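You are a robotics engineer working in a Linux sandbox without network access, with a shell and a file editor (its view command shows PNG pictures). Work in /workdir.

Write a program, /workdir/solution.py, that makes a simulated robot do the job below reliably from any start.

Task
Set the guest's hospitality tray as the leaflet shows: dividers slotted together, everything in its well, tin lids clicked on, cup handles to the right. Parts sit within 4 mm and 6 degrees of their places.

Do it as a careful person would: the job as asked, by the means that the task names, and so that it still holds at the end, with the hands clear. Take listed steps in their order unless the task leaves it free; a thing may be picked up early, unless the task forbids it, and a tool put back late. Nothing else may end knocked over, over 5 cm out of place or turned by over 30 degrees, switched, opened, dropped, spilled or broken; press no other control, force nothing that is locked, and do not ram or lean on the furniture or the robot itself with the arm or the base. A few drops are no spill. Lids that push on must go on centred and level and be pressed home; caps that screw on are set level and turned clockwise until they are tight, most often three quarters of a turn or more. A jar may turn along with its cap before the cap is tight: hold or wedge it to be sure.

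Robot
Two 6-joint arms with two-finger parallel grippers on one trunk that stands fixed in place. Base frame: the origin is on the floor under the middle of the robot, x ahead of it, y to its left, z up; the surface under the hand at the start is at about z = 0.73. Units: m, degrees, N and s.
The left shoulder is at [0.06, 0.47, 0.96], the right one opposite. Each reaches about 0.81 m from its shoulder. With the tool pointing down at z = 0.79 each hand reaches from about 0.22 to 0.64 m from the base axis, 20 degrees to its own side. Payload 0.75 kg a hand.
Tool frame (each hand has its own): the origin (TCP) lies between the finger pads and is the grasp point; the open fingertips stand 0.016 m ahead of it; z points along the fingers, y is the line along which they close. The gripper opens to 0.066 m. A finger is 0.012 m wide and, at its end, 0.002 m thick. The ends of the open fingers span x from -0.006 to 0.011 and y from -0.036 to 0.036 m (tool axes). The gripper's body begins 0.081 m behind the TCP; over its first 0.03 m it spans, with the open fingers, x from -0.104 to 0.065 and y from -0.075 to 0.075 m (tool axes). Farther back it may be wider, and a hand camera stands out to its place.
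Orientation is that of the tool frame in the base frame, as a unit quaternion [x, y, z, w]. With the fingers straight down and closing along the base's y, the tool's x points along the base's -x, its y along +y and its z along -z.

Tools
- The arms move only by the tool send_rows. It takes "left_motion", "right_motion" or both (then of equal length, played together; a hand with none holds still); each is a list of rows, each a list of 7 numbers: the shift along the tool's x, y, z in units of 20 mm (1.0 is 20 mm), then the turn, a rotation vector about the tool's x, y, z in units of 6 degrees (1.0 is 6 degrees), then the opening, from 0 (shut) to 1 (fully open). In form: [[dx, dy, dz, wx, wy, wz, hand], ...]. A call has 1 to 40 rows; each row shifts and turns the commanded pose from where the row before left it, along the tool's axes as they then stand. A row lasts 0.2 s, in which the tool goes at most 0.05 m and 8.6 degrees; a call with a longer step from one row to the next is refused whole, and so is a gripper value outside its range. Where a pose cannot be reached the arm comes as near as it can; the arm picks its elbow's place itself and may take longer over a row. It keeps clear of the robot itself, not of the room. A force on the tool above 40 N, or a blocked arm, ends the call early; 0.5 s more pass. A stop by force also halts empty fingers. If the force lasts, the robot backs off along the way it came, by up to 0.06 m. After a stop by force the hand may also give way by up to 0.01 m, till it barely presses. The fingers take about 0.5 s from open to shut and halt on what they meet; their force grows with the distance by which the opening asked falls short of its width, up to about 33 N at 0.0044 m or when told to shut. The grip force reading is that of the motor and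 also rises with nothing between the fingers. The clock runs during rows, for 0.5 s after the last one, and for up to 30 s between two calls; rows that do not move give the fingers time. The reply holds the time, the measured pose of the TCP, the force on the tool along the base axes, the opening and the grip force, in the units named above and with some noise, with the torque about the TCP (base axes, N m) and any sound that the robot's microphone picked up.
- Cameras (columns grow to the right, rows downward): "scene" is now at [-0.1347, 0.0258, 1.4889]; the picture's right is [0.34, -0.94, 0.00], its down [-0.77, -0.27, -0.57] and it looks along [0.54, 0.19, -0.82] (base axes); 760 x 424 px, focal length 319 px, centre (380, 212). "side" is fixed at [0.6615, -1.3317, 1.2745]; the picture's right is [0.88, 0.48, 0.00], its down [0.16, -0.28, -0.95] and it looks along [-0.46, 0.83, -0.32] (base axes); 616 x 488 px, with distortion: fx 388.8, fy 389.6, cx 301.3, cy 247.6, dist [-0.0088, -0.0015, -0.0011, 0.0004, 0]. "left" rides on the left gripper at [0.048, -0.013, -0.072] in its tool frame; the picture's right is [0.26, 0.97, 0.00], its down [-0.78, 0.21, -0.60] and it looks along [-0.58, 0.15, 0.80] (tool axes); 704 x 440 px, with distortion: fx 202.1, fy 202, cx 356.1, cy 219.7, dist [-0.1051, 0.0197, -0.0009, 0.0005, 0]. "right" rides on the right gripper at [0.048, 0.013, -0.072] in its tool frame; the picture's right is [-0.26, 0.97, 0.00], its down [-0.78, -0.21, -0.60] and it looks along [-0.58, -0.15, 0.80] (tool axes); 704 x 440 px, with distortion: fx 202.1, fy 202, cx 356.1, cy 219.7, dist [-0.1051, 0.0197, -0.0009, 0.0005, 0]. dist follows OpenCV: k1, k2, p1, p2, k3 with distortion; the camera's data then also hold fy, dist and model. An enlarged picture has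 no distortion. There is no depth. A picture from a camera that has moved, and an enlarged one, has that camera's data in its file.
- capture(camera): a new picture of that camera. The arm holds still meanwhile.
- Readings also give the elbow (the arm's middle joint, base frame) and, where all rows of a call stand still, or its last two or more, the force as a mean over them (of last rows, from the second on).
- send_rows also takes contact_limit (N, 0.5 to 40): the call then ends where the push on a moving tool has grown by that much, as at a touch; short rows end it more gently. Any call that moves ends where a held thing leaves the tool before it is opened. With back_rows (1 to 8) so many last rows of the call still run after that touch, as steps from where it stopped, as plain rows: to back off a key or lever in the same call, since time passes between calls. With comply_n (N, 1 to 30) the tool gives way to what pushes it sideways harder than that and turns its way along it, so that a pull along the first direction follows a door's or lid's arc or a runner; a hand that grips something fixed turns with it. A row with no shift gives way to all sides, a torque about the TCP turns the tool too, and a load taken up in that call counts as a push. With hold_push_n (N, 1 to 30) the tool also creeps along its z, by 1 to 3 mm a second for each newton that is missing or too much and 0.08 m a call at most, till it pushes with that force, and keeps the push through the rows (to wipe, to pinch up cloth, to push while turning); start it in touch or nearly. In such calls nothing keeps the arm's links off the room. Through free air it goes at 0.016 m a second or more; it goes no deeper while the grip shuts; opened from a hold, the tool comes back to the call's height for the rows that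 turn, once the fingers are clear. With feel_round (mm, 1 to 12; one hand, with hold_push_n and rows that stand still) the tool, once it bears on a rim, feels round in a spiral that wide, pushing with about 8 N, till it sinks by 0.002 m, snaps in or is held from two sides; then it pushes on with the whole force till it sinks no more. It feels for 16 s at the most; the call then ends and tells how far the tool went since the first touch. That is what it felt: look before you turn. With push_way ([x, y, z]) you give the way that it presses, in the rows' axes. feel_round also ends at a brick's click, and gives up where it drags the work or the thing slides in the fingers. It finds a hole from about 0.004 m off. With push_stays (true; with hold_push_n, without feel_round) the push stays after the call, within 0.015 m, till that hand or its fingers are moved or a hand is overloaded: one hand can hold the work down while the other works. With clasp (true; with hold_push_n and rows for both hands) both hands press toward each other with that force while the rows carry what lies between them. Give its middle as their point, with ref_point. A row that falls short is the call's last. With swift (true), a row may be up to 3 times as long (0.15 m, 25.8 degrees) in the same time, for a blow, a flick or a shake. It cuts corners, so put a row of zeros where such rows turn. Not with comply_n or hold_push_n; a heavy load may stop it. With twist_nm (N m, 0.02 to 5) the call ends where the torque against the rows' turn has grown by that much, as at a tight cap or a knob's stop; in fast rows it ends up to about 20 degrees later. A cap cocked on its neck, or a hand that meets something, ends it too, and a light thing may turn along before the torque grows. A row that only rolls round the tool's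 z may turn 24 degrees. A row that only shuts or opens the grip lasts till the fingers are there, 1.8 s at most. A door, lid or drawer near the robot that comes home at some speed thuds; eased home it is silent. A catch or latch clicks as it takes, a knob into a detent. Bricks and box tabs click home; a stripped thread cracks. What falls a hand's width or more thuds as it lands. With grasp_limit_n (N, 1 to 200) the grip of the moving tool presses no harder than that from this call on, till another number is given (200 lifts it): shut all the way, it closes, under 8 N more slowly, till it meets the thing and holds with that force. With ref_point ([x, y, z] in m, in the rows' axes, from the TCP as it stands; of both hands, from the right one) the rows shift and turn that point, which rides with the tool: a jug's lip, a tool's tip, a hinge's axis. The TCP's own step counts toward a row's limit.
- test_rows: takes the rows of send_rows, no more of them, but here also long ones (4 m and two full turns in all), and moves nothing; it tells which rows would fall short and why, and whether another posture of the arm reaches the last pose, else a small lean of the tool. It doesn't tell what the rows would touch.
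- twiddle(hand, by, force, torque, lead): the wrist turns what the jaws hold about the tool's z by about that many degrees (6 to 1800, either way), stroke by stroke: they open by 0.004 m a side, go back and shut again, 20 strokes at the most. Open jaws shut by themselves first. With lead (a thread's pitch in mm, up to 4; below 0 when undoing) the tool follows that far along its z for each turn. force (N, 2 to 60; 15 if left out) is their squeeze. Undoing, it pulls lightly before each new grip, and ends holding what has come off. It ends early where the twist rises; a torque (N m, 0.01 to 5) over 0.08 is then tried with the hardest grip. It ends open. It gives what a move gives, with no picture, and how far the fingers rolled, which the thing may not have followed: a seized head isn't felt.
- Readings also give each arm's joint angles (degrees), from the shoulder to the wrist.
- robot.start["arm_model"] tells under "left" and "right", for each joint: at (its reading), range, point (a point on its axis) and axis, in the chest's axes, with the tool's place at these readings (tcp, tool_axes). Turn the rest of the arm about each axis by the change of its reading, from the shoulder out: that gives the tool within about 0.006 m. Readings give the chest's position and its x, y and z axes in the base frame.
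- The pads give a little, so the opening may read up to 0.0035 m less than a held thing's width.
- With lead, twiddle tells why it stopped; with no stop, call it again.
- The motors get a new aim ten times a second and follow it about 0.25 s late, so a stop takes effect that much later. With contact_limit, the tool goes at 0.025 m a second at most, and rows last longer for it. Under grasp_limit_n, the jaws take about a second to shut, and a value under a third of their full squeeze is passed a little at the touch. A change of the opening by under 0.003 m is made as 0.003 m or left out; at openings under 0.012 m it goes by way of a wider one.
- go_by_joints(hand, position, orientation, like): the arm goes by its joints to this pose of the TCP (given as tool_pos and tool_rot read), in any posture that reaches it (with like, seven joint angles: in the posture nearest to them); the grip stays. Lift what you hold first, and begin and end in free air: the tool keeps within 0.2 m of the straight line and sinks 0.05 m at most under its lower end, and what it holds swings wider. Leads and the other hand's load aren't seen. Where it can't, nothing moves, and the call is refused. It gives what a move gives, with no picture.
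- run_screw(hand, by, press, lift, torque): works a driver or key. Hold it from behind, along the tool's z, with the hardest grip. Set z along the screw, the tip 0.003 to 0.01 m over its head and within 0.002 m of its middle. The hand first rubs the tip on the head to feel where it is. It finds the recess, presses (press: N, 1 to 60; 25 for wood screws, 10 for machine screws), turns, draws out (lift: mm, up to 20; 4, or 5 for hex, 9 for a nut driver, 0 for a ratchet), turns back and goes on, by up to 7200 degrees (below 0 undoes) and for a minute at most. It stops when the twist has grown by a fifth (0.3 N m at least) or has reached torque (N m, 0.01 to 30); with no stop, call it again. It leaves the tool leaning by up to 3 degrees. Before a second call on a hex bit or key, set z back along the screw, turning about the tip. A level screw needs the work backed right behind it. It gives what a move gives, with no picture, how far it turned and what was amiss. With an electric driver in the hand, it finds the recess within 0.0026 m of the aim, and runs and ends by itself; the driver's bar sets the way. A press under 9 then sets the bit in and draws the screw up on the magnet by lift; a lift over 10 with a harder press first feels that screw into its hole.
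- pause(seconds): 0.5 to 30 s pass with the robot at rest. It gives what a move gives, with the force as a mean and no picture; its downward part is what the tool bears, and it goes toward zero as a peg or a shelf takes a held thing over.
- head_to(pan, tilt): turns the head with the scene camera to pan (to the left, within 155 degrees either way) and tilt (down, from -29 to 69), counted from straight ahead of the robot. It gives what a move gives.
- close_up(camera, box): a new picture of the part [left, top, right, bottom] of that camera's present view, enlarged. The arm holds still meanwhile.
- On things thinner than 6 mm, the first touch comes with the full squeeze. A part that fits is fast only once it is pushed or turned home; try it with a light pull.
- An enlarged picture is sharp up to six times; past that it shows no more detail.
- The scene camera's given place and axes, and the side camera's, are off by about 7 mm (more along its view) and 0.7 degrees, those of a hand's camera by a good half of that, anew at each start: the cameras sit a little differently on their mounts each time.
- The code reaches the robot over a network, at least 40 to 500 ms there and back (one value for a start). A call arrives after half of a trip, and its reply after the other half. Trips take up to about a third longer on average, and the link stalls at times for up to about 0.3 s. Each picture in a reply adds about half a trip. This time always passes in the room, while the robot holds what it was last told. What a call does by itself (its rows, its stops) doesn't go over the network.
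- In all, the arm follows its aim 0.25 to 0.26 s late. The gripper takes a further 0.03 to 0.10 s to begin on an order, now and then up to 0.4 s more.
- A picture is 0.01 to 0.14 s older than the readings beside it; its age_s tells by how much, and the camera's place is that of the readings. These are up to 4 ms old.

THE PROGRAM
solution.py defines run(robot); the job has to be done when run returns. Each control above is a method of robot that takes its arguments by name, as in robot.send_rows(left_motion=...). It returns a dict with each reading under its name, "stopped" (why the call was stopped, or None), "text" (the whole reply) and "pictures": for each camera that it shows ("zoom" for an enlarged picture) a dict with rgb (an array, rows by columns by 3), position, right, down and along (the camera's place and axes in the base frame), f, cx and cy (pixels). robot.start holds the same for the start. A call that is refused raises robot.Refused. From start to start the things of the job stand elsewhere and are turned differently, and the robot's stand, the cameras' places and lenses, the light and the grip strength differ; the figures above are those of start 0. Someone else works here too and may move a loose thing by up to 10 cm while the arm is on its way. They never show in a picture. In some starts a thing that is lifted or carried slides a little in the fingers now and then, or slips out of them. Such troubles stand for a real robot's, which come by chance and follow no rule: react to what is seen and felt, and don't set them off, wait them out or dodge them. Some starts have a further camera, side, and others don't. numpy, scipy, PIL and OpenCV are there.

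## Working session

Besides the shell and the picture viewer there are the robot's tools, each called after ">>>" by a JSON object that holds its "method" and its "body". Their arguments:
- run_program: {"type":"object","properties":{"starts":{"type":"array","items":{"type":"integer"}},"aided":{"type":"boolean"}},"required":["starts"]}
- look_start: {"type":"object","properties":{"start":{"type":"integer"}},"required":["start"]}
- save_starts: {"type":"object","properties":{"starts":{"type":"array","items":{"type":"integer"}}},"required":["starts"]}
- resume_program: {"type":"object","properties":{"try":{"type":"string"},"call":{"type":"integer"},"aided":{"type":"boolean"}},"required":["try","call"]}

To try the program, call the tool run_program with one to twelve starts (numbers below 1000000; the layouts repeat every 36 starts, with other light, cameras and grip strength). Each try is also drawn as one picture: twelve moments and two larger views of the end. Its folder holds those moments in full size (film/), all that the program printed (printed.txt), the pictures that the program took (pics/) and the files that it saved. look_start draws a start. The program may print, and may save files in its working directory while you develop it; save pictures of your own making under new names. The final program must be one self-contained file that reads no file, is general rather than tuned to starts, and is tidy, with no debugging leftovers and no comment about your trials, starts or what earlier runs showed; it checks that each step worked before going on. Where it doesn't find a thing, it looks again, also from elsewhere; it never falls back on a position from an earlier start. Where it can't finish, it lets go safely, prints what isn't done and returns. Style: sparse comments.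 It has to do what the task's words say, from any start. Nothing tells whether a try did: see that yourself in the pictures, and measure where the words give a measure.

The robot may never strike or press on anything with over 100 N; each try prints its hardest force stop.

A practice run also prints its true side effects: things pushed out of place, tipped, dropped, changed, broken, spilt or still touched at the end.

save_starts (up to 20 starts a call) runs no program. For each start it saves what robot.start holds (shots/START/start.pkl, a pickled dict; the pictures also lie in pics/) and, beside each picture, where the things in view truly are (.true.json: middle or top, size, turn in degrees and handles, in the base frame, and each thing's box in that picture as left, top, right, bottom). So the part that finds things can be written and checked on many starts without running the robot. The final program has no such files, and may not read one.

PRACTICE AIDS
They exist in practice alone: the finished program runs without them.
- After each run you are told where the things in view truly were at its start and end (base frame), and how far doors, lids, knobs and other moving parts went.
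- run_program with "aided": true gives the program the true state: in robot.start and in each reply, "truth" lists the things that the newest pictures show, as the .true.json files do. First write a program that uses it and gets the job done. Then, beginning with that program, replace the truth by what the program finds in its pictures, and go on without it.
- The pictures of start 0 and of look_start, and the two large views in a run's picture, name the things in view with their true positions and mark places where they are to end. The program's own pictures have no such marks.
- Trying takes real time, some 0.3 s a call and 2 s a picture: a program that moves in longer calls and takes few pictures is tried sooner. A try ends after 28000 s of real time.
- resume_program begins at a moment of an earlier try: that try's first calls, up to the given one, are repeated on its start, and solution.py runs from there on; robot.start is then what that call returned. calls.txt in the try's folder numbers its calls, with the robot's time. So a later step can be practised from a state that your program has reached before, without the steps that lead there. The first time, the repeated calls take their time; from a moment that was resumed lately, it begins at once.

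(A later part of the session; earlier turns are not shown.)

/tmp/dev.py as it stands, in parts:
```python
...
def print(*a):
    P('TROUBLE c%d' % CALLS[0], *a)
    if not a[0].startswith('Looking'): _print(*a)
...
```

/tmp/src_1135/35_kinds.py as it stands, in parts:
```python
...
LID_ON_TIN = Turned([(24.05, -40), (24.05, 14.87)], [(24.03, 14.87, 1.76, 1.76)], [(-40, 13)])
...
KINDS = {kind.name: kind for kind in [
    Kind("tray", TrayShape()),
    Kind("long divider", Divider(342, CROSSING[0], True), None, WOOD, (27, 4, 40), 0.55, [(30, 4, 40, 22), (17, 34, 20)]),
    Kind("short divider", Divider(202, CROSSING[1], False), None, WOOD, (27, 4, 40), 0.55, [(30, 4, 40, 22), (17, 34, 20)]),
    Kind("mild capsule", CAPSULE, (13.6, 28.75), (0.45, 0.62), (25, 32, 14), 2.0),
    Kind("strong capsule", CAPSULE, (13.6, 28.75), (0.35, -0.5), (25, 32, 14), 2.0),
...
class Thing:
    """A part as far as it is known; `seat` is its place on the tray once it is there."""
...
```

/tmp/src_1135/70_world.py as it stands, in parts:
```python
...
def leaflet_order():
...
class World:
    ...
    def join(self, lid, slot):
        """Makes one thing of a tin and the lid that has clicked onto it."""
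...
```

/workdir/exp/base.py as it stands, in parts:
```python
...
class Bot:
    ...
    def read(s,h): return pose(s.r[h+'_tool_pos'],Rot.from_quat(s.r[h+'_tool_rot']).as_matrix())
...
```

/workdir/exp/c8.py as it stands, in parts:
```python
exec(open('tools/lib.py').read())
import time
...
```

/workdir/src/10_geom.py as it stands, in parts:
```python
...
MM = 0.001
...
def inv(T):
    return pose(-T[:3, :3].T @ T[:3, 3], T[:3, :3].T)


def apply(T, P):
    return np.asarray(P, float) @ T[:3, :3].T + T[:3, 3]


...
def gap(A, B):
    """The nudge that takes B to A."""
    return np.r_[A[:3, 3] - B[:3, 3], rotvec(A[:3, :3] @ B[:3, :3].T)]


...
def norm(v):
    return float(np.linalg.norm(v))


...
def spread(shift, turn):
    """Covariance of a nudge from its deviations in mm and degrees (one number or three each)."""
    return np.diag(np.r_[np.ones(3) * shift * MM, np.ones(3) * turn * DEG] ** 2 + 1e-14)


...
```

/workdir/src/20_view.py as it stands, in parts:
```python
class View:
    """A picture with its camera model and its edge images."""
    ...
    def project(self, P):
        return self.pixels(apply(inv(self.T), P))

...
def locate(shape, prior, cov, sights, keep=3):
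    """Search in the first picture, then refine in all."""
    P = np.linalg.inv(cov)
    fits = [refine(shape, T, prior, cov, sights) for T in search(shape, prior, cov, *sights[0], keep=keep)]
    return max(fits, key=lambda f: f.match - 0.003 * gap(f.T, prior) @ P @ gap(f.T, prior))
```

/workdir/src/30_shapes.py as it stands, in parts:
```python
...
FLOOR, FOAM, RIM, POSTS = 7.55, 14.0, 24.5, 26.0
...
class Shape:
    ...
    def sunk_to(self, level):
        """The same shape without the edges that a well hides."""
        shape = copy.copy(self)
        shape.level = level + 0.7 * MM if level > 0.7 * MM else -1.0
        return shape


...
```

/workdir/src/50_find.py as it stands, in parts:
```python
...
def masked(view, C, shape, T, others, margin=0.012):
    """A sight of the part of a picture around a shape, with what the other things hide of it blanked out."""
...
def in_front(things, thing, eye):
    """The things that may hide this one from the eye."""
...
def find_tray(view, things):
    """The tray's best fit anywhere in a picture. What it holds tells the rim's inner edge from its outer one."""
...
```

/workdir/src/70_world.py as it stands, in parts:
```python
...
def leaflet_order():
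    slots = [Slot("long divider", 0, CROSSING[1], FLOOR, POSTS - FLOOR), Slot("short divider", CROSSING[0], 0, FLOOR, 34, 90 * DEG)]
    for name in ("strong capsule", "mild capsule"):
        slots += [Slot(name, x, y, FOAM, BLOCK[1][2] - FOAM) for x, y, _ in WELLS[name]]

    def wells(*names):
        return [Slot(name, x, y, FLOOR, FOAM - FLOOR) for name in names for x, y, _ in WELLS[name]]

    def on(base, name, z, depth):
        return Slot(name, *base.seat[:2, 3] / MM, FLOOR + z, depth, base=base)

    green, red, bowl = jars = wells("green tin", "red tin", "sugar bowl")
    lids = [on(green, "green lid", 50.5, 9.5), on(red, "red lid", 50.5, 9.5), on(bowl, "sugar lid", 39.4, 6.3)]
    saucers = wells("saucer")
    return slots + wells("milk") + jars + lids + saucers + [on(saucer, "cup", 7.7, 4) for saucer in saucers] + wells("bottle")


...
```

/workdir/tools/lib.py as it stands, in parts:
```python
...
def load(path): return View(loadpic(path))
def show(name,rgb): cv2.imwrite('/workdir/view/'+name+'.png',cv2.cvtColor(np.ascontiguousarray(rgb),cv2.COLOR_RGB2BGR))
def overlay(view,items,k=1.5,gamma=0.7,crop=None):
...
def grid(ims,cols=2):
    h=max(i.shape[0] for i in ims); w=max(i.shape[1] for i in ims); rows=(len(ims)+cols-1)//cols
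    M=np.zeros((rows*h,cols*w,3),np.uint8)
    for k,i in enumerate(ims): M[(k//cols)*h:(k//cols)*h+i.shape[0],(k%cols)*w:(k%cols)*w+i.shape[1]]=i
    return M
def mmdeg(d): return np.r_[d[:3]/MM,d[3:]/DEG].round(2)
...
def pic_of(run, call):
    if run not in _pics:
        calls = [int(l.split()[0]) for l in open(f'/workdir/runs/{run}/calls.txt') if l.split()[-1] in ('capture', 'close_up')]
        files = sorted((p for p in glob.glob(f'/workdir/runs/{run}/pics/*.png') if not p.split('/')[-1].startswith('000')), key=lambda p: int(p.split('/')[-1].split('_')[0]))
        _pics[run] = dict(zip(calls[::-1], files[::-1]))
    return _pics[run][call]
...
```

>>> {"method": "run_program", "body": {"starts": [100,101,102,103]}}

```text
start 100: the program ran to its end; ended at 1189 s after 1297 calls; force stops 0; side effects: none; picture: runs/046_start100/film.png
truly, at the start (base frame, m): hospitality tray middle [0.402, 0.011, 0.743], turned -92.0 degrees; long divider middle [0.59, 0.004, 0.751], turned -96.0 degrees; short divider middle [0.368, -0.209, 0.751], turned -2.0 degrees; strong coffee capsule middle [0.296, -0.275, 0.744], turned -80.0 degrees; strong coffee capsule middle [0.507, -0.453, 0.744], turned -68.0 degrees; mild coffee capsule middle [0.335, -0.392, 0.744], turned 11.0 degrees; mild coffee capsule middle [0.645, -0.227, 0.744], turned -19.0 degrees; milk portion middle [0.541, -0.224, 0.743], turned -33.0 degrees; milk portion middle [0.388, -0.283, 0.743], turned -29.0 degrees; green tea tin middle [0.553, -0.382, 0.76], turned -93.0 degrees; breakfast tea tin middle [0.547, -0.294, 0.76], turned 18.0 degrees; sugar bowl middle [0.676, 0.425, 0.753], turned 164.0 degrees; sugar bowl lid middle [0.44, 0.494, 0.744], turned -95.0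 degrees; saucer middle [0.348, 0.287, 0.74], turned -82.0 degrees; coffee cup middle [0.487, 0.259, 0.758], turned 0.0 degrees; saucer middle [0.324, 0.444, 0.74], turned 101.0 degrees
truly, at the end (base frame, m): hospitality tray middle [0.401, 0.011, 0.743], turned -92.0 degrees; long divider middle [0.415, 0.011, 0.755], turned -92.0 degrees; short divider middle [0.398, -0.071, 0.755], turned -2.0 degrees; strong coffee capsule middle [0.373, -0.095, 0.759], turned -53.0 degrees; strong coffee capsule middle [0.372, -0.136, 0.759], turned -41.0 degrees; mild coffee capsule middle [0.32, -0.091, 0.759], turned 68.0 degrees; mild coffee capsule middle [0.319, -0.134, 0.759], turned -12.0 degrees; milk portion middle [0.395, 0.058, 0.751], turned 14.0 degrees; milk portion middle [0.321, 0.061, 0.751], turned -51.0 degrees; green tea tin middle [0.462, 0.022, 0.768], turned -67.0 degrees; breakfast tea tin middle [0.459, -0.039, 0.768], turned 57.0 degrees; sugar bowl middle [0.454, -0.119, 0.761], turned 140.0 degrees; sugar bowl lid middle [0.454, -0.119, 0.791], turned -48.0 degrees; saucer middle [0.361, 0.129, 0.748], turned -99.0 degrees; coffee cup middle [0.36, 0.118, 0.773], turned -92.0 degrees; saucer middle [0.354, -0.012, 0.748], turned 131.0 degrees
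The tray is set.

start 101: the program ran to its end; ended at 1293 s after 1315 calls; force stops 0; side effects: none; picture: runs/046_start101/film.png
truly, at the start (base frame, m): hospitality tray middle [0.391, 0.117, 0.743], turned -90.0 degrees; long divider middle [0.559, 0.064, 0.751], turned -92.0 degrees; short divider middle [0.386, -0.102, 0.751], turned -2.0 degrees; strong coffee capsule middle [0.275, -0.159, 0.744], turned 125.0 degrees; strong coffee capsule middle [0.297, -0.273, 0.744], turned 132.0 degrees; mild coffee capsule middle [0.345, -0.37, 0.744], turned -134.0 degrees; mild coffee capsule middle [0.383, -0.292, 0.744], turned -141.0 degrees; milk portion middle [0.585, -0.326, 0.743], turned 164.0 degrees; milk portion middle [0.332, -0.2, 0.743], turned 92.0 degrees; green tea tin middle [0.651, -0.224, 0.76], turned -99.0 degrees; breakfast tea tin middle [0.556, -0.159, 0.76], turned -64.0 degrees; sugar bowl middle [0.698, 0.386, 0.753], turned -58.0 degrees; sugar bowl lid middle [0.59, 0.485, 0.744], turned -101.0 degrees; saucer middle [0.343, 0.402, 0.74], turned -96.0 degrees; coffee cup middle [0.47, 0.359, 0.758], turned -12.0 degrees; saucer middle [0.308, 0.558, 0.74], turned 113.0 degrees
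truly, at the end (base frame, m): hospitality tray middle [0.392, 0.116, 0.743], turned -90.0 degrees; long divider middle [0.406, 0.115, 0.755], turned -90.0 degrees; short divider middle [0.393, 0.034, 0.755], turned 0.0 degrees; strong coffee capsule middle [0.369, -0.032, 0.759], turned 136.0 degrees; strong coffee capsule middle [0.369, 0.01, 0.759], turned 163.0 degrees; mild coffee capsule middle [0.315, -0.032, 0.759], turned -92.0 degrees; mild coffee capsule middle [0.315, 0.009, 0.759], turned -100.0 degrees; milk portion middle [0.309, 0.163, 0.751], turned 105.0 degrees; milk portion middle [0.384, 0.161, 0.751], turned -175.0 degrees; green tea tin middle [0.451, 0.13, 0.768], turned -147.0 degrees; breakfast tea tin middle [0.451, 0.069, 0.768], turned -52.0 degrees; sugar bowl middle [0.452, -0.012, 0.761], turned -97.0 degrees; sugar bowl lid middle [0.452, -0.013, 0.791], turned -151.0 degrees; saucer middle [0.347, 0.232, 0.748], turned 103.0 degrees; coffee cup middle [0.347, 0.081, 0.773], turned -90.0 degrees; saucer middle [0.347, 0.091, 0.748], turned 138.0 degrees
Looking again: the green tin is not where it was.
Looking again: the right arm was stopped: stopped in row 5 (right hand): the held thing left the tool; the commanded pose is now the measured one.
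The tray is set.

start 102: the program ran to its end; ended at 1521 s after 1369 calls; force stops 0; side effects: none; picture: runs/046_start102/film.png
truly, at the start (base frame, m): hospitality tray middle [0.433, -0.089, 0.743], turned -88.0 degrees; long divider middle [0.594, -0.12, 0.751], turned -88.0 degrees; short divider middle [0.413, -0.307, 0.751], turned 0.0 degrees; strong coffee capsule middle [0.527, -0.548, 0.744], turned -174.0 degrees; strong coffee capsule middle [0.293, -0.422, 0.744], turned -112.0 degrees; mild coffee capsule middle [0.28, -0.519, 0.744], turned 158.0 degrees; mild coffee capsule middle [0.426, -0.501, 0.744], turned -101.0 degrees; milk portion middle [0.581, -0.355, 0.743], turned 56.0 degrees; milk portion middle [0.343, -0.521, 0.743], turned -7.0 degrees; green tea tin middle [0.683, -0.478, 0.76], turned -175.0 degrees; breakfast tea tin middle [0.666, -0.321, 0.76], turned 98.0 degrees; sugar bowl middle [0.664, 0.347, 0.753], turned -54.0 degrees; sugar bowl lid middle [0.479, 0.41, 0.744], turned -5.0 degrees; saucer middle [0.345, 0.226, 0.74], turned 157.0 degrees; coffee cup middle [0.483, 0.162, 0.758], turned 10.0 degrees; saucer middle [0.322, 0.378, 0.74], turned -88.0 degrees
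truly, at the end (base frame, m): hospitality tray middle [0.432, -0.089, 0.743], turned -89.0 degrees; long divider middle [0.447, -0.089, 0.755], turned -89.0 degrees; short divider middle [0.435, -0.171, 0.755], turned 1.0 degrees; strong coffee capsule middle [0.411, -0.197, 0.759], turned -83.0 degrees; strong coffee capsule middle [0.413, -0.238, 0.759], turned -60.0 degrees; mild coffee capsule middle [0.36, -0.239, 0.759], turned 70.0 degrees; mild coffee capsule middle [0.357, -0.198, 0.759], turned -19.0 degrees; milk portion middle [0.349, -0.044, 0.751], turned 48.0 degrees; milk portion middle [0.424, -0.043, 0.751], turned 5.0 degrees; green tea tin middle [0.492, -0.074, 0.768], turned -133.0 degrees; breakfast tea tin middle [0.493, -0.135, 0.768], turned 150.0 degrees; sugar bowl middle [0.495, -0.215, 0.761], turned -102.0 degrees; sugar bowl lid middle [0.496, -0.215, 0.791], turned -82.0 degrees; saucer middle [0.386, 0.025, 0.748], turned 120.0 degrees; coffee cup middle [0.387, 0.015, 0.773], turned -89.0 degrees; saucer middle [0.389, -0.115, 0.748], turned -8.0 degrees
Looking again: the left camera cannot get a view.
The tray is set.

start 103: the program ran to its end; ended at 1497 s after 1564 calls; force stops 0; side effects: none; picture: runs/046_start103/film.png
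truly, at the start (base frame, m): hospitality tray middle [0.415, -0.078, 0.743], turned -91.0 degrees; long divider middle [0.59, 0.044, 0.751], turned -90.0 degrees; short divider middle [0.432, -0.302, 0.751], turned 6.0 degrees; strong coffee capsule middle [0.335, -0.566, 0.744], turned -174.0 degrees; strong coffee capsule middle [0.705, -0.378, 0.744], turned -19.0 degrees; mild coffee capsule middle [0.393, -0.538, 0.744], turned 0.0 degrees; mild coffee capsule middle [0.277, -0.355, 0.744], turned 0.0 degrees; milk portion middle [0.536, -0.538, 0.743], turned 132.0 degrees; milk portion middle [0.519, -0.39, 0.743], turned 158.0 degrees; green tea tin middle [0.553, -0.459, 0.76], turned -120.0 degrees; breakfast tea tin middle [0.584, -0.311, 0.76], turned -90.0 degrees; sugar bowl middle [0.477, 0.437, 0.753], turned 111.0 degrees; sugar bowl lid middle [0.478, 0.345, 0.744], turned 122.0 degrees; saucer middle [0.361, 0.203, 0.74], turned -97.0 degrees; coffee cup middle [0.483, 0.162, 0.758], turned 10.0 degrees; saucer middle [0.327, 0.379, 0.74], turned 43.0 degrees
truly, at the end (base frame, m): hospitality tray middle [0.415, -0.077, 0.743], turned -91.0 degrees; long divider middle [0.429, -0.078, 0.755], turned -91.0 degrees; short divider middle [0.414, -0.16, 0.755], turned -1.0 degrees; strong coffee capsule middle [0.391, -0.183, 0.759], turned -85.0 degrees; strong coffee capsule middle [0.389, -0.226, 0.759], turned 42.0 degrees; mild coffee capsule middle [0.336, -0.183, 0.759], turned 89.0 degrees; mild coffee capsule middle [0.336, -0.225, 0.759], turned 29.0 degrees; milk portion middle [0.409, -0.031, 0.751], turned 141.0 degrees; milk portion middle [0.333, -0.03, 0.751], turned -173.0 degrees; green tea tin middle [0.474, -0.066,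 0.768], turned -80.0 degrees; breakfast tea tin middle [0.474, -0.127, 0.768], turned -31.0 degrees; sugar bowl middle [0.473, -0.206, 0.761], turned 39.0 degrees; sugar bowl lid middle [0.474, -0.206, 0.791], turned 72.0 degrees; saucer middle [0.373, 0.039, 0.748], turned -108.0 degrees; coffee cup middle [0.374, 0.028, 0.773], turned -91.0 degrees; saucer middle [0.37, -0.102, 0.748], turned 109.0 degrees
Looking again: the left arm was stopped: stopped in row 5 (left hand): the held thing left the tool; the commanded pose is now the measured one.
Looking again: the bottle does not go in.
The tray is set.
```

```bash
cd /workdir; ls runs/046_start100 runs/046_start100/film; python -c "
from PIL import Image
import glob
print(Image.open('runs/046_start100/film.png').size)
for p in sorted(glob.glob('runs/046_start100/film/*')): print(p, Image.open(p).size) if p.endswith('png') or p.endswith('jpg') else 0
" | tail -4; tail -12 runs/046_start100/calls.txt; ls runs/046_start100/pics | tail -8; ls tools
```

```text
runs/046_start100:
calls.txt
film
film.png
pics
printed.txt
solution.py

runs/046_start100/film:
00_0s.png
01_85s.png
02_149s.png
03_292s.png
04_393s.png
05_536s.png
06_667s.png
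07_863s.png
08_930s.png
09_989s.png
10_1044s.png
11_1189s.png
runs/046_start100/film/08_930s.png (640, 400)
runs/046_start100/film/09_989s.png (640, 400)
runs/046_start100/film/10_1044s.png (640, 400)
runs/046_start100/film/11_1189s.png (640, 400)
1286 1179.5 s go_by_joints
1287 1180.3 s go_by_joints
1288 1181.2 s go_by_joints
1289 1186.1 s send_rows
1290 1187.1 s go_by_joints
1291 1187.2 s capture
1292 1187.4 s close_up
1293 1187.7 s close_up
1294 1188.0 s close_up
1295 1188.2 s close_up
1296 1188.5 s close_up
1297 1188.7 s close_up
994_left.json
994_left.png
997_zoom.json
997_zoom.png
998_scene.json
998_scene.png
999_left.json
999_left.png
brief.sh
build.sh
cam.py
fits.py
full.sh
kin.py
lib.py
mont.py
out.sh
plot.py
some.sh
sub.py
truth.py
views.py
```

```bash
cd /workdir; sed -n 1,10p tools/lib.py; sed -n 27,51p tools/lib.py; cat > tools/end.py <<'E'
exec(open('tools/lib.py').read())
def last_pano(run):
    files=sorted(glob.glob(f'/workdir/runs/{run}/pics/*.png'),key=lambda p:int(p.split('/')[-1].split('_')[0]))
    k=max(i for i,p in enumerate(files) if p.endswith('scene.png')); whole=load(files[k]); f=1280; s=f/whole.f[0]
    rgb=np.zeros((int(whole.h*s),int(whole.w*s),3),np.uint8); c=(whole.c+0.5)*s
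    for p in files[k+1:]:
        part=load(p); M=np.c_[np.diag(f/part.f),c-0.5-part.c*f/part.f]
        sh=cv2.warpAffine(np.ones((part.h,part.w),np.uint8),M,rgb.shape[1::-1],flags=cv2.INTER_NEAREST)>0
        rgb[sh]=cv2.warpAffine(part.rgb,M,rgb.shape[1::-1],flags=cv2.INTER_CUBIC,borderMode=cv2.BORDER_REPLICATE)[sh]
    T=whole.told
    return View(dict(rgb=rgb,f=f,fy=f,cx=c[0],cy=c[1],dist=None,position=T[:3,3],right=T[:3,0],down=T[:3,1],along=T[:3,2]))
ims=[]
for run in sys.argv[1:]:
    v=last_pano(run); v.T=v.told; fit=find_tray(v,[])
    uv=v.project(np.vstack([apply(fit.T,KINDS['tray'].shape.skin),apply(fit.T,[(-0.14,0.06,0.18),(-0.076,0.06,0.18)])]))
    lo,hi=(uv.min(0)-15).astype(int).clip(0),(uv.max(0)+15).astype(int)
    im=(255*(v.rgb[lo[1]:hi[1],lo[0]:hi[0]]/255.)**0.75).astype(np.uint8); im=cv2.resize(im,None,fx=780/im.shape[1],fy=780/im.shape[1],interpolation=cv2.INTER_CUBIC)
    cv2.putText(im,run,(4,16),0,0.6,(255,255,0)); ims.append(im)
    out=[]
    things=[Thing(s.kind,fit.T@s.seat,None) for s in leaflet_order()]
    for s,t in zip(leaflet_order(),things):
        if s.kind.name in('cup','bottle','green lid','red lid'):
            shape=LID_ON_TIN if s.needs_press else t.shape.sunk_to(s.hides)
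            g=locate(shape,t.T,spread(np.array([2,2,1]),np.array([0.3,0.3,6])),[masked(v,v.T,t.shape,t.T,in_front(things,t,v.T[:3,3]))])
            d=mmdeg(gap(g.T,t.T)); out.append('%s m%.2f xy%.1f z%+.1f'%(s.kind.name,g.match,norm(d[:2]),d[2])+(' turn%+.0f'%d[5])*(s.kind.name=='cup'))
    print(run,' | '.join(out))
show('a',grid(ims,2))
E
python tools/end.py 046_start10{0,1,2,3}
```

```text
import glob, json, pickle, sys
for f in sorted(glob.glob('/workdir/src/*.py')):
    exec(compile(open(f).read(), f, 'exec'), globals())
np.set_printoptions(precision=4, suppress=True, linewidth=200)
def loadpic(path):
    p=json.load(open(path.replace('.png','.json')))
    p['rgb']=cv2.cvtColor(cv2.imread(path),cv2.COLOR_BGR2RGB)
    return p
def load(path): return View(loadpic(path))
def show(name,rgb): cv2.imwrite('/workdir/view/'+name+'.png',cv2.cvtColor(np.ascontiguousarray(rgb),cv2.COLOR_RGB2BGR))
def pano(s):
    return View(pickle.load(open(sorted(glob.glob(f'/workdir/runs/*_start{s}/pano.pkl'))[-1],'rb')))
class FakeRobot:
    Refused = RuntimeError
    def __init__(self, s): self.start = pickle.load(open(f'/workdir/shots/{s % 36}/start.pkl', 'rb'))
def offline(s, done=0):
    job = Job(FakeRobot(s)); w = job.world
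    d = pickle.load(open(sorted(glob.glob(f'/workdir/runs/*_start{s}/world.pkl'))[-1], 'rb'))
    w.things = [Thing(KINDS[n], T, spread(1, 1)) for n, T in d['things']]; w.tray = w.things[0]; w.fixtures = d['fixtures']
    for slot in w.slots[:done]: seat(w, slot)
    return job
def seat(w, slot, t=None):
    t = t or [t for t in w.things if t.kind is slot.kind and t.seat is None][0]
    t.seat, slot.thing = slot.seat, t; w.follow_tray()
def surveyed(): return sorted({int(p.split('_start')[1].split('/')[0]) for p in glob.glob('/workdir/runs/*/world.pkl')})
def restore(run, n=''):
    s = int(run.split('start')[1]); job = Job(FakeRobot(s)); w = job.world
    d = pickle.load(open(f'/workdir/runs/{run}/world{n}.pkl', 'rb'))
    w.things = [Thing(KINDS[k], T, spread(1, 1)) for k, T in d['things']]; w.tray = w.things[0]; w.fixtures = d['fixtures']; w.head = d['head']
    for t, seat_ in zip(w.things, d.get('seats', [])):
        t.seat = seat_
        for slot in w.slots:
            if seat_ is not None and slot.kind is t.kind and slot.holds(seat_, 1.5): slot.thing = t
    return job
_pics = {}
046_start100 green lid m0.75 xy0.7 z+0.2 | red lid m0.99 xy0.4 z+0.0 | cup m0.89 xy1.6 z-0.1 turn+0 | cup m0.90 xy2.4 z-0.4 turn-0 | bottle m0.78 xy3.6 z+0.5 | bottle m0.78 xy2.7 z+0.3
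046_start101 green lid m0.89 xy0.7 z+0.1 | red lid m1.00 xy0.5 z+0.0 | cup m0.89 xy0.7 z+0.1 turn+4 | cup m0.91 xy1.9 z-0.1 turn-0 | bottle m0.76 xy4.2 z+0.7 | bottle m0.79 xy3.3 z+0.5
046_start102 green lid m0.82 xy0.6 z+0.2 | red lid m0.97 xy0.6 z+0.1 | cup m0.88 xy1.4 z+0.2 turn+0 | cup m0.89 xy1.1 z+0.3 turn+0 | bottle m0.74 xy2.7 z+0.4 | bottle m0.73 xy3.2 z+0.5
046_start103 green lid m0.89 xy0.4 z-0.0 | red lid m0.97 xy1.0 z-0.0 | cup m0.88 xy1.2 z+0.1 turn+0 | cup m0.94 xy1.9 z+0.1 turn+0 | bottle m0.77 xy3.2 z+0.5 | bottle m0.76 xy2.8 z+0.4
```

View /workdir/view/a.png

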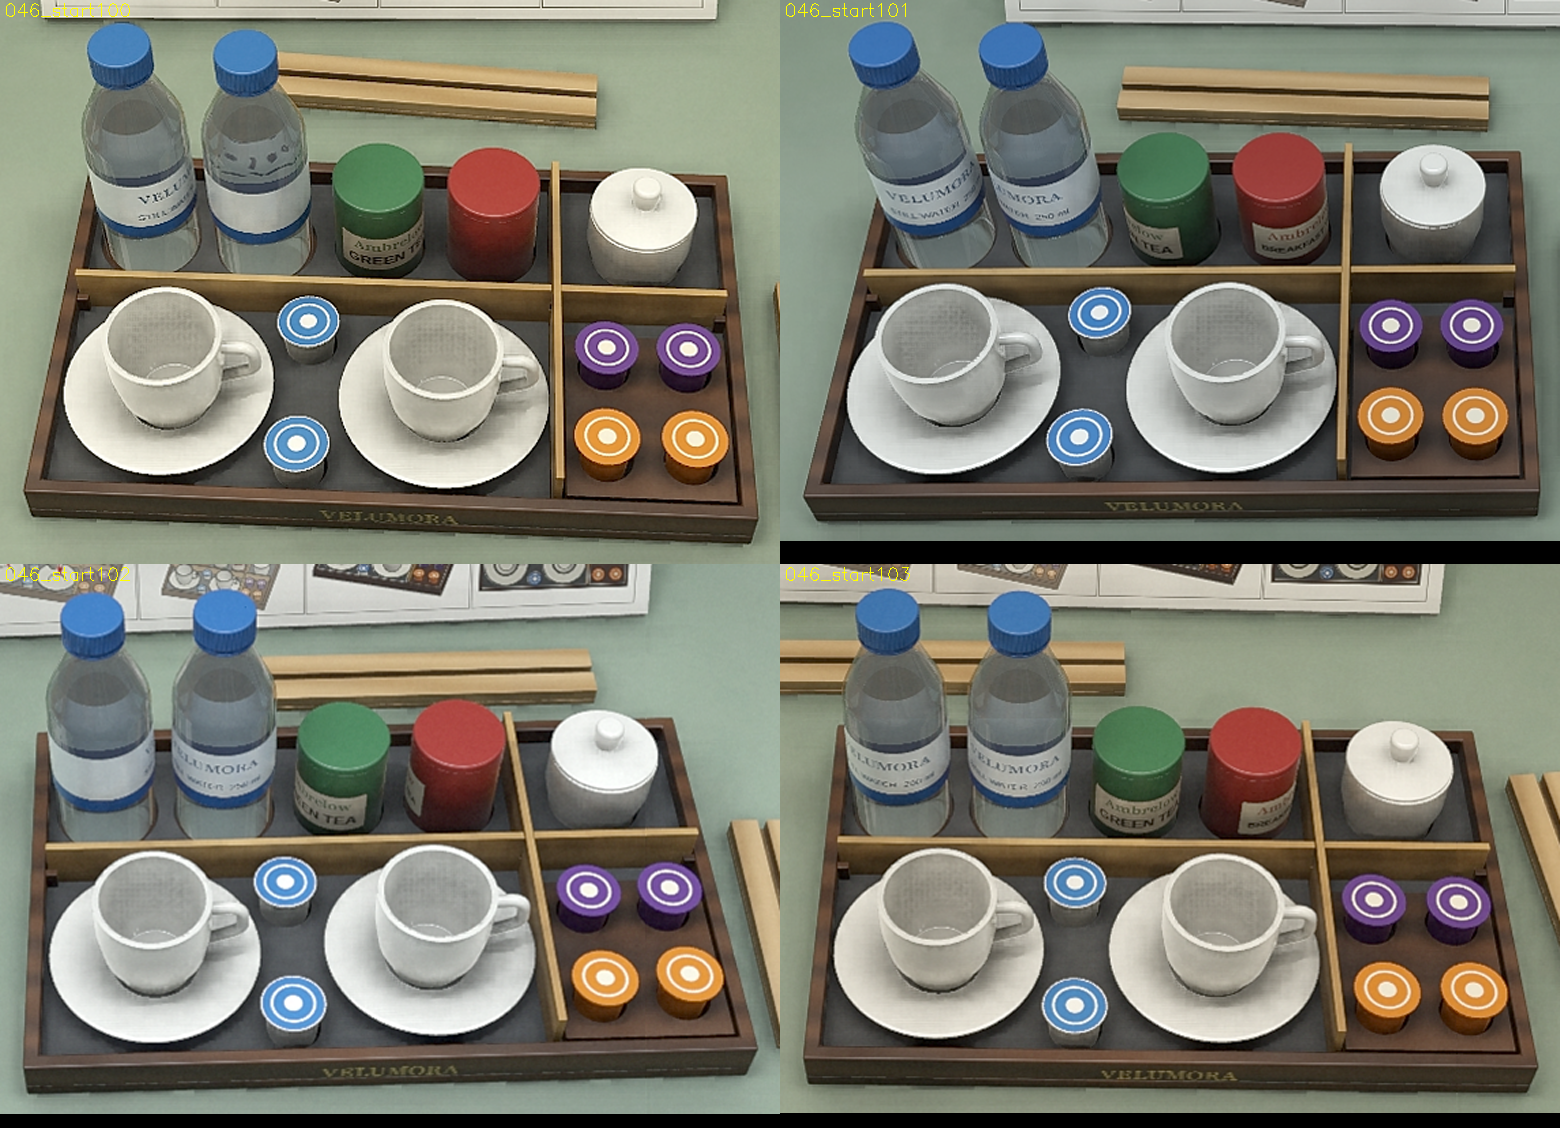

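```bash
cd /workdir; python - <<'E'
s=open('tools/end.py').read()
s=s.replace("""    uv=v.project(""","""    rough=[Thing(s.kind,fit.T@s.seat,None) for s in leaflet_order()]
    first=fit; fit=locate(KINDS['tray'].shape,fit.T,spread(3,1.5),[masked(v,v.T,KINDS['tray'].shape,fit.T,rough)])
    print(run,'tray refit',mmdeg(gap(fit.T,first.T)),'m %.2f'%fit.match)
    uv=v.project(""")
s=s.replace("np.array([0.3,0.3,6])","np.array([1.5,1.5,6])").replace("xy%.1f z%+.1f'%(s.kind.name,g.match,norm(d[:2]),d[2])","%+.1f %+.1f z%+.1f t%.1f'%(s.kind.name,g.match,*(inv(fit.T)@g.T-s.seat)[:3,3]/MM,norm(d[3:5]))")
open('tools/end.py','w').write(s)
E
python tools/end.py 046_start10{0,1,2,3}; grep -n "WELLS =" -A5 src/30_shapes.py
```

```text
8:WELLS = {
9-    "mild capsule": [(107.1, -77.7, 13.54), (149.1, -77.7, 13.54)],
10-    "strong capsule": [(107.1, -23.7, 13.54), (149.1, -23.7, 13.54)],
11-    "milk": [(-46.0, -7.75, 13.65), (-46.0, -82.75, 13.65)],
12-    "green tin": [(-13.0, 59.25, 24.8)],
13-    "red tin": [(48.0, 59.25, 24.8)],Traceback (most recent call last):
  File "/workdir/tools/end.py", line 16, in <module>
    first=fit; fit=locate(KINDS['tray'].shape,fit.T,spread(3,1.5),[masked(v,v.T,KINDS['tray'].shape,fit.T,rough)])
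                                                                   ~~~~~~^^^^^^^^^^^^^^^^^^^^^^^^^^^^^^^^^^^^^^^
  File "/workdir/src/50_find.py", line 80, in masked
    for other_shape, other in others:
        ^^^^^^^^^^^^^^^^^^
TypeError: cannot unpack non-iterable Thing object
```

```bash
cd /workdir; sed -i "s/fit.T,rough)\])/fit.T,[(t.shape,t.T) for t in rough])])/" tools/end.py; python tools/end.py 046_start10{0,1,2,3}
```

```text
046_start100 tray refit [ 0.14  0.03 -0.15 -0.05  0.02 -0.03] m 0.94
046_start100 green lid m0.75 -0.5 +0.4 z+0.2 t0.2 | red lid m0.99 -0.4 -0.0 z+0.0 t0.6 | cup m0.89 +1.4 -0.4 z-0.2 t0.5 turn+0 | cup m0.92 -0.0 -2.0 z-0.5 t0.6 turn-1 | bottle m0.90 +0.0 +4.9 z+0.7 t0.9 | bottle m0.88 -1.8 +3.4 z+0.5 t1.0
046_start101 tray refit [-0.18 -0.16  0.27  0.09  0.07  0.05] m 0.98
046_start101 green lid m0.88 -0.8 +0.3 z+0.1 t0.6 | red lid m1.00 -0.6 -0.2 z+0.0 t0.1 | cup m0.90 +0.3 +0.1 z-0.0 t0.5 turn+3 | cup m0.92 +1.4 -0.1 z-0.2 t0.5 turn-1 | bottle m0.81 -1.2 +4.7 z+0.8 t0.7 | bottle m0.86 -1.8 +4.0 z+0.6 t0.9
046_start102 tray refit [ 0.09  0.03 -0.01 -0.01 -0.05 -0.01] m 0.94
046_start102 green lid m0.82 -0.1 +0.5 z+0.2 t0.1 | red lid m0.94 -0.4 +0.2 z+0.1 t0.5 | cup m0.90 +1.0 +1.3 z+0.2 t0.4 turn+0 | cup m0.92 +0.9 +1.0 z+0.3 t0.4 turn+0 | bottle m0.78 -0.6 +3.3 z+0.5 t0.6 | bottle m0.74 -0.2 +3.5 z+0.6 t0.3
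046_start103 tray refit [ 0.04  0.01 -0.05 -0.04  0.04 -0.03] m 0.95
046_start103 green lid m0.89 +0.3 -0.3 z-0.0 t0.6 | red lid m1.00 +0.8 -0.4 z-0.0 t0.8 | cup m0.90 +0.9 +1.0 z+0.1 t0.4 turn-0 | cup m0.95 +1.8 -0.4 z-0.0 t0.4 turn+0 | bottle m0.78 -0.7 +4.1 z+0.7 t0.7 | bottle m0.78 +0.1 +3.3 z+0.5 t0.5
```

```bash
cd /workdir; cat > exp/c13.py <<'E'
exec(open('tools/end.py').read().split("ims=[]")[0])
ims=[]
for run in ('046_start100','046_start103'):
    v=last_pano(run); v.T=v.told; fit=find_tray(v,[])
    things=[Thing(s.kind,fit.T@s.seat,None) for s in leaflet_order()]
    b=[t for t in things if t.kind.name=='bottle']
    uv=v.project(np.vstack([t.points for t in b])); lo,hi=uv.min(0)-15,uv.max(0)+25
    ims.append(overlay(v,[(t.shape.sunk_to(0.006),t.T,v.T,None) for t in b]+[(KINDS['tray'].shape,fit.T,v.T,None)],k=3.2,crop=(*lo.clip(0),*hi)))
    for t in b:
        g=locate(t.shape.sunk_to(0.006),t.T,spread(np.array([4,4,4]),np.array([0.2,0.2,6])),[masked(v,v.T,t.shape,t.T,in_front(things,t,v.T[:3,3]))])
        print(run,'%.2f'%g.match,((inv(fit.T)@g.T-inv(fit.T)@t.T)[:3,3]/MM).round(1))
    print((inv(fit.T)@v.T)[:3,3],FLOOR,FOAM)
show('a',grid(ims,2))
E
python exp/c13.py
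```

```text
046_start100 0.80 [ 0.1  4.7 -0.6]
046_start100 0.80 [-1.8  3.5 -1.4]
[ 0.0268 -0.5342  0.7707] 7.55 14.0
046_start103 0.76 [-0.6  3.7  0.1]
046_start103 0.77 [ 0.1  3.5 -0.4]
[-0.0682 -0.553   0.7634] 7.55 14.0
```

View /workdir/view/a.png

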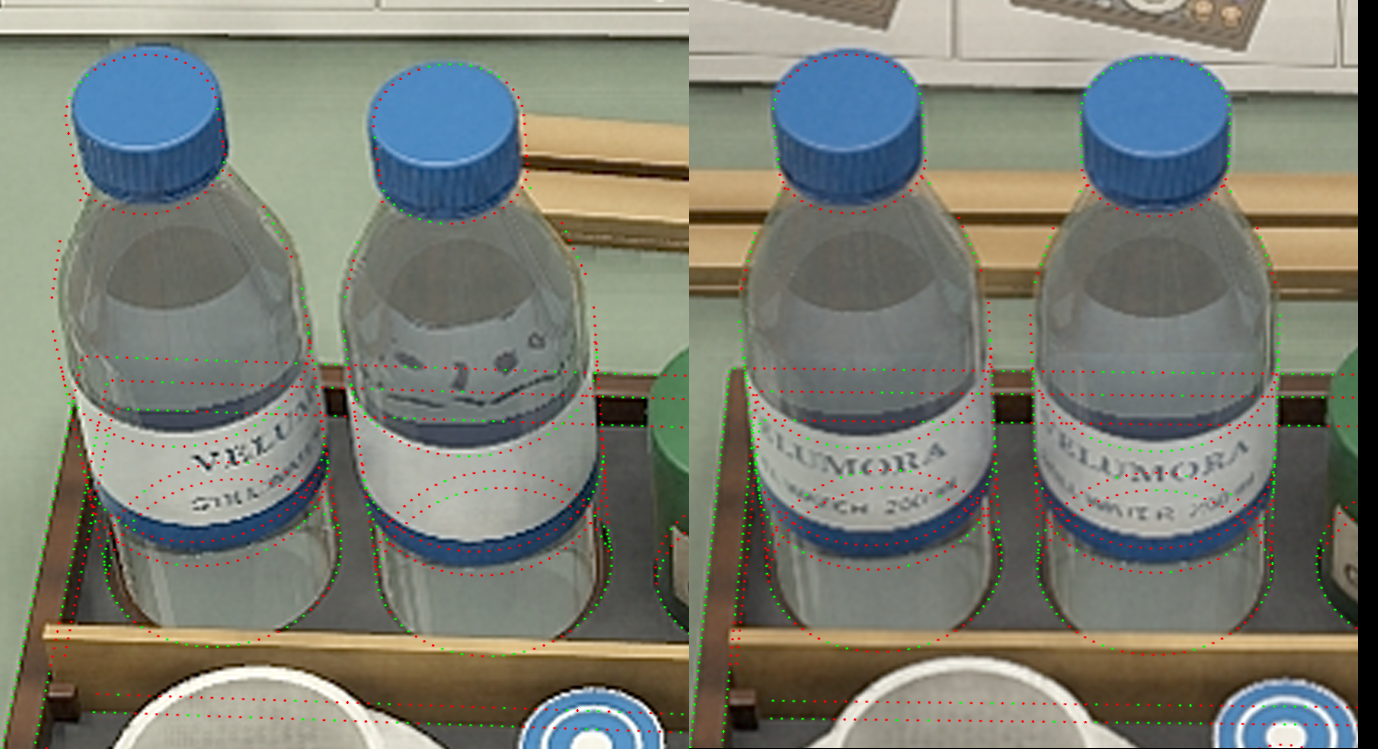

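>>> {"method": "run_program", "body": {"starts": [104,105,106,107]}}

```text
start 104: the program ran to its end; ended at 1683 s after 1702 calls; force stops 0; side effects: none; picture: runs/047_start104/film.png
truly, at the start (base frame, m): hospitality tray middle [0.468, 0.01, 0.743], turned -89.0 degrees; long divider middle [0.617, 0.03, 0.751], turned -92.0 degrees; short divider middle [0.468, -0.211, 0.751], turned 1.0 degrees; strong coffee capsule middle [0.326, -0.228, 0.744], turned 140.0 degrees; strong coffee capsule middle [0.384, -0.477, 0.744], turned 58.0 degrees; mild coffee capsule middle [0.386, -0.271, 0.744], turned -88.0 degrees; mild coffee capsule middle [0.464, -0.345, 0.744], turned 113.0 degrees; milk portion middle [0.391, -0.422, 0.743], turned 86.0 degrees; milk portion middle [0.741, -0.298, 0.743], turned -37.0 degrees; green tea tin middle [0.637, -0.415, 0.76], turned 81.0 degrees; breakfast tea tin middle [0.656, -0.208, 0.76], turned 126.0 degrees; sugar bowl middle [0.686, 0.359, 0.753], turned 100.0 degrees; sugar bowl lid middle [0.553, 0.495, 0.744], turned 126.0 degrees; saucer middle [0.392, 0.296, 0.74], turned -87.0 degrees; coffee cup middle [0.521, 0.256, 0.758], turned 2.0 degrees; saucer middle [0.378, 0.441, 0.74], turned -159.0 degrees
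truly, at the end (base frame, m): hospitality tray middle [0.466, 0.0, 0.743], turned -90.0 degrees; long divider middle [0.655, 0.029, 0.732], turned -91.0 degrees; short divider middle [0.466, -0.084, 0.755], turned 0.0 degrees; strong coffee capsule middle [0.441, -0.105, 0.759], turned 170.0 degrees; strong coffee capsule middle [0.442, -0.148, 0.759], turned 68.0 degrees; mild coffee capsule middle [0.388, -0.105, 0.759], turned -49.0 degrees; mild coffee capsule middle [0.386, -0.149, 0.759], turned 143.0 degrees; milk portion middle [0.383, 0.047, 0.751], turned 46.0 degrees; milk portion middle [0.459, 0.046, 0.751], turned 13.0 degrees; green tea tin middle [0.524, 0.012, 0.768], turned 121.0 degrees; breakfast tea tin middle [0.524, -0.048, 0.768], turned 178.0 degrees; sugar bowl middle [0.524, -0.128, 0.761], turned 21.0 degrees; sugar bowl lid middle [0.524, -0.127, 0.791], turned 54.0 degrees; saucer middle [0.422, 0.116, 0.748], turned -109.0 degrees; coffee cup middle [0.422, 0.106, 0.773], turned -91.0 degrees; saucer middle [0.421, -0.025, 0.748], turned -103.0 degrees
Looking again: the long divider does not go in.
Looking again: the long divider is out of reach.
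Looking again: the long divider is out of reach.
Looking again: the long divider is out of reach.
Looking again: the long divider is out of reach.
Looking again: the long divider is out of reach.
Looking again: the slot of the long divider is not to be seen.
Looking again: the long divider is out of reach.
Looking again: the long divider is out of reach.
Looking again: the green lid has been moved.
Looking again: the sugar lid is out of reach.
Not done: long divider

start 105: the program ran to its end; ended at 1071 s after 1166 calls; force stops 0; side effects: none; picture: runs/047_start105/film.png
truly, at the start (base frame, m): hospitality tray middle [0.414, 0.069, 0.743], turned -90.0 degrees; long divider middle [0.558, 0.125, 0.751], turned -90.0 degrees; short divider middle [0.464, -0.149, 0.751], turned 5.0 degrees; strong coffee capsule middle [0.339, -0.267, 0.744], turned 127.0 degrees; strong coffee capsule middle [0.463, -0.396, 0.744], turned 43.0 degrees; mild coffee capsule middle [0.317, -0.345, 0.744], turned 148.0 degrees; mild coffee capsule middle [0.7, -0.367, 0.744], turned -152.0 degrees; milk portion middle [0.398, -0.372, 0.743], turned -49.0 degrees; milk portion middle [0.303, -0.205, 0.743], turned 63.0 degrees; green tea tin middle [0.563, -0.309, 0.76], turned -99.0 degrees; breakfast tea tin middle [0.654, -0.212, 0.76], turned -69.0 degrees; sugar bowl middle [0.592, 0.562, 0.753], turned 26.0 degrees; sugar bowl lid middle [0.475, 0.498, 0.744], turned -73.0 degrees; saucer middle [0.333, 0.33, 0.74], turned -93.0 degrees; coffee cup middle [0.474, 0.314, 0.758], turned 4.0 degrees; saucer middle [0.35, 0.501, 0.74], turned -26.0 degrees
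truly, at the end (base frame, m): hospitality tray middle [0.413, 0.07, 0.743], turned -90.0 degrees; long divider middle [0.428, 0.071, 0.755], turned -90.0 degrees; short divider middle [0.413, -0.012, 0.755], turned 0.0 degrees; strong coffee capsule middle [0.388, -0.079, 0.759], turned 147.0 degrees; strong coffee capsule middle [0.389, -0.037, 0.759], turned 102.0 degrees; mild coffee capsule middle [0.335, -0.036, 0.759], turned -162.0 degrees; mild coffee capsule middle [0.334, -0.077, 0.759], turned -113.0 degrees; milk portion middle [0.33, 0.117, 0.751], turned 71.0 degrees; milk portion middle [0.405, 0.115, 0.751], turned 132.0 degrees; green tea tin middle [0.473, 0.084, 0.768], turned 22.0 degrees; breakfast tea tin middle [0.472, 0.023, 0.768], turned -28.0 degrees; sugar bowl middle [0.472, -0.059, 0.761], turned -24.0 degrees; sugar bowl lid middle [0.473, -0.059, 0.791], turned -53.0 degrees; saucer middle [0.368, 0.185, 0.748], turned 115.0 degrees; coffee cup middle [0.369, 0.036, 0.773], turned -90.0 degrees; saucer middle [0.368, 0.046, 0.748], turned -177.0 degrees
The tray is set.

start 106: the program ran to its end; ended at 1244 s after 1304 calls; force stops 0; side effects: none; picture: runs/047_start106/film.png
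truly, at the start (base frame, m): hospitality tray middle [0.463, 0.075, 0.743], turned -90.0 degrees; long divider middle [0.633, 0.075, 0.751], turned -90.0 degrees; short divider middle [0.419, -0.15, 0.751], turned 0.0 degrees; strong coffee capsule middle [0.392, -0.219, 0.744], turned -105.0 degrees; strong coffee capsule middle [0.61, -0.18, 0.744], turned 30.0 degrees; mild coffee capsule middle [0.333, -0.228, 0.744], turned 96.0 degrees; mild coffee capsule middle [0.331, -0.419, 0.744], turned 68.0 degrees; milk portion middle [0.47, -0.387, 0.743], turned -24.0 degrees; milk portion middle [0.405, -0.405, 0.743], turned -18.0 degrees; green tea tin middle [0.714, -0.276, 0.76], turned -57.0 degrees; breakfast tea tin middle [0.607, -0.26, 0.76], turned -132.0 degrees; sugar bowl middle [0.727, 0.512, 0.753], turned 24.0 degrees; sugar bowl lid middle [0.505, 0.506, 0.744], turned 90.0 degrees; saucer middle [0.386, 0.348, 0.74], turned 165.0 degrees; coffee cup middle [0.521, 0.315, 0.758], turned -4.0 degrees; saucer middle [0.394, 0.516, 0.74], turned 163.0 degrees
truly, at the end (base frame, m): hospitality tray middle [0.463, 0.075, 0.743], turned -90.0 degrees; long divider middle [0.476, 0.075, 0.755], turned -90.0 degrees; short divider middle [0.463, -0.007, 0.755], turned 0.0 degrees; strong coffee capsule middle [0.439, -0.032, 0.759], turned -65.0 degrees; strong coffee capsule middle [0.44, -0.073, 0.759], turned 77.0 degrees; mild coffee capsule middle [0.384, -0.032, 0.759], turned 127.0 degrees; mild coffee capsule middle [0.385, -0.073, 0.759], turned 108.0 degrees; milk portion middle [0.38, 0.122, 0.751], turned -123.0 degrees; milk portion middle [0.456, 0.12, 0.751], turned 121.0 degrees; green tea tin middle [0.522, 0.089, 0.768], turned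 -55.0 degrees; breakfast tea tin middle [0.522, 0.027, 0.768], turned -93.0 degrees; sugar bowl middle [0.522, -0.053, 0.761], turned -35.0 degrees; sugar bowl lid middle [0.523, -0.054, 0.791], turned 150.0 degrees; saucer middle [0.418, 0.19, 0.748], turned -28.0 degrees; coffee cup middle [0.419, 0.039, 0.773], turned -90.0 degrees; saucer middle [0.418, 0.05, 0.748], turned 31.0 degrees
The tray is set.

start 107: the program ran to its end; ended at 1824 s after 1361 calls; force stops 3, the hardest at 40 N; side effects: none; picture: runs/047_start107/film.png
truly, at the start (base frame, m): hospitality tray middle [0.458, 0.02, 0.743], turned -93.0 degrees; long divider middle [0.625, 0.02, 0.751], turned -88.0 degrees; short divider middle [0.445, -0.21, 0.751], turned -1.0 degrees; strong coffee capsule middle [0.324, -0.363, 0.744], turned 59.0 degrees; strong coffee capsule middle [0.717, -0.345, 0.744], turned 149.0 degrees; mild coffee capsule middle [0.614, -0.332, 0.744], turned 19.0 degrees; mild coffee capsule middle [0.395, -0.333, 0.744], turned -17.0 degrees; milk portion middle [0.347, -0.449, 0.743], turned -11.0 degrees; milk portion middle [0.407, -0.275, 0.743], turned 109.0 degrees; green tea tin middle [0.676, -0.428, 0.76], turned 149.0 degrees; breakfast tea tin middle [0.623, -0.235, 0.76], turned -85.0 degrees; sugar bowl middle [0.703, 0.414, 0.753], turned -143.0 degrees; sugar bowl lid middle [0.56, 0.495, 0.744], turned 35.0 degrees; saucer middle [0.4, 0.304, 0.74], turned -90.0 degrees; coffee cup middle [0.532, 0.257, 0.758], turned 10.0 degrees; saucer middle [0.407, 0.455, 0.74], turned 102.0 degrees
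truly, at the end (base frame, m): hospitality tray middle [0.459, 0.02, 0.743], turned -93.0 degrees; long divider middle [0.473, 0.02, 0.755], turned -93.0 degrees; short divider middle [0.455, -0.062, 0.755], turned -3.0 degrees; strong coffee capsule middle [0.431, -0.085, 0.759], turned 60.0 degrees; strong coffee capsule middle [0.428, -0.127, 0.759], turned -144.0 degrees; mild coffee capsule middle [0.374, -0.125, 0.759], turned 47.0 degrees; mild coffee capsule middle [0.377, -0.083, 0.759], turned 10.0 degrees; milk portion middle [0.378, 0.071, 0.751], turned -113.0 degrees; milk portion middle [0.453, 0.067, 0.751], turned -23.0 degrees; green tea tin middle [0.518, 0.029, 0.768], turned -173.0 degrees; breakfast tea tin middle [0.516, -0.031, 0.768], turned -59.0 degrees; sugar bowl middle [0.511, -0.111, 0.761], turned 163.0 degrees; sugar bowl lid middle [0.512, -0.111, 0.791], turned 73.0 degrees; saucer middle [0.421, 0.137, 0.748], turned 41.0 degrees; coffee cup middle [0.421, 0.128, 0.773], turned -93.0 degrees; saucer middle [0.413, -0.003, 0.748], turned 136.0 degrees
Looking again: the left arm has met something.
Looking again: the strong capsule is not where it was.
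Looking again: the left arm has met something.
Looking again: the left arm was stopped: stopped in row 9 (left hand): the force on the tool passed its limit at 40 N (the readings are from after the stop); the commanded pose is now the measured one.
Looking again: the left arm was stopped: stopped in row 9 (left hand): the force on the tool passed its limit at 40 N (the readings are from after the stop); the commanded pose is now the measured one.
Looking again: the left arm was stopped: stopped (left hand): the force on the tool passed its limit at 40 N (the readings are from after the stop); the commanded pose is now the measured one.
The tray is set.
```

```bash
cd /workdir; python - <<'E'
exec(open('tools/lib.py').read())
run='047_start104'
calls=[l.split() for l in open(f'runs/{run}/calls.txt')]
print(' '.join(f"{c[0]}:{float(c[1]):.0f}{c[-1][0]}" for c in calls[:260] if c[-1] in('capture','send_rows')))
ims=[cv2.cvtColor(cv2.imread(p),cv2.COLOR_BGR2RGB) for p in sorted(glob.glob(f'runs/{run}/film/*.png'))[:4]]
show('a',grid(ims,2))
E
ls runs/047_start104/film; ls runs/047_start104/pics | grep png | sort -n | head -90 | tr '\n' ' '
```

```text
1:1s 6:10s 8:12s 13:19s 16:22c 23:34s 25:34c 26:37s 28:38c 29:42s 31:43c 32:45s 34:46c 36:50s 38:51c 39:51c 42:52c 43:52c 54:62s 59:69s 62:70c 64:71c 69:74c 71:74c 89:88c 91:89c 101:96c 103:97c 120:110c 122:110c 131:117c 133:118c 149:130c 151:131c 159:136c 161:137c 184:155c 186:156c 196:163c 198:164c 215:177c 217:178c 223:182c 225:182c 237:191c 239:192c 248:198c 250:198c
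00_0s.png
01_118s.png
02_335s.png
03_544s.png
04_691s.png
05_853s.png
06_1079s.png
07_1257s.png
08_1418s.png
09_1523s.png
10_1580s.png
11_1683s.png
000_left.png 000_right.png 000_scene.png 000_side.png 019_scene.png 020_zoom.png 021_zoom.png 022_zoom.png 023_zoom.png 024_zoom.png 025_zoom.png 029_right.png 032_right.png 036_right.png 039_right.png 040_zoom.png 044_scene.png 045_right.png 047_zoom.png 048_scene.png 049_right.png 052_zoom.png 066_zoom.png 071_right.png 072_zoom.png 073_scene.png 074_zoom.png 078_right.png 079_zoom.png 080_scene.png 081_zoom.png 100_right.png 101_zoom.png 102_scene.png 103_zoom.png 113_right.png 114_zoom.png 115_scene.png 116_zoom.png 134_right.png 135_zoom.png 136_scene.png 137_zoom.png 146_right.png 147_zoom.png 148_scene.png 149_zoom.png 165_right.png 166_zoom.png 167_scene.png 168_zoom.png 175_right.png 176_zoom.png 177_scene.png 178_zoom.png 202_right.png 203_zoom.png 204_scene.png 205_zoom.png 214_right.png 215_zoom.png 216_scene.png 217_zoom.png 234_right.png 235_zoom.png 236_scene.png 237_zoom.png 242_right.png 243_zoom.png 244_scene.png 245_zoom.png 256_right.png 257_zoom.png 258_scene.png 259_zoom.png 267_right.png 268_zoom.png 269_scene.png 270_zoom.png 286_right.png 287_zoom.png 288_scene.png 289_zoom.png 294_right.png 295_zoom.png 296_scene.png 297_zoom.png 308_right.png 309_zoom.png 310_scene.png 
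```

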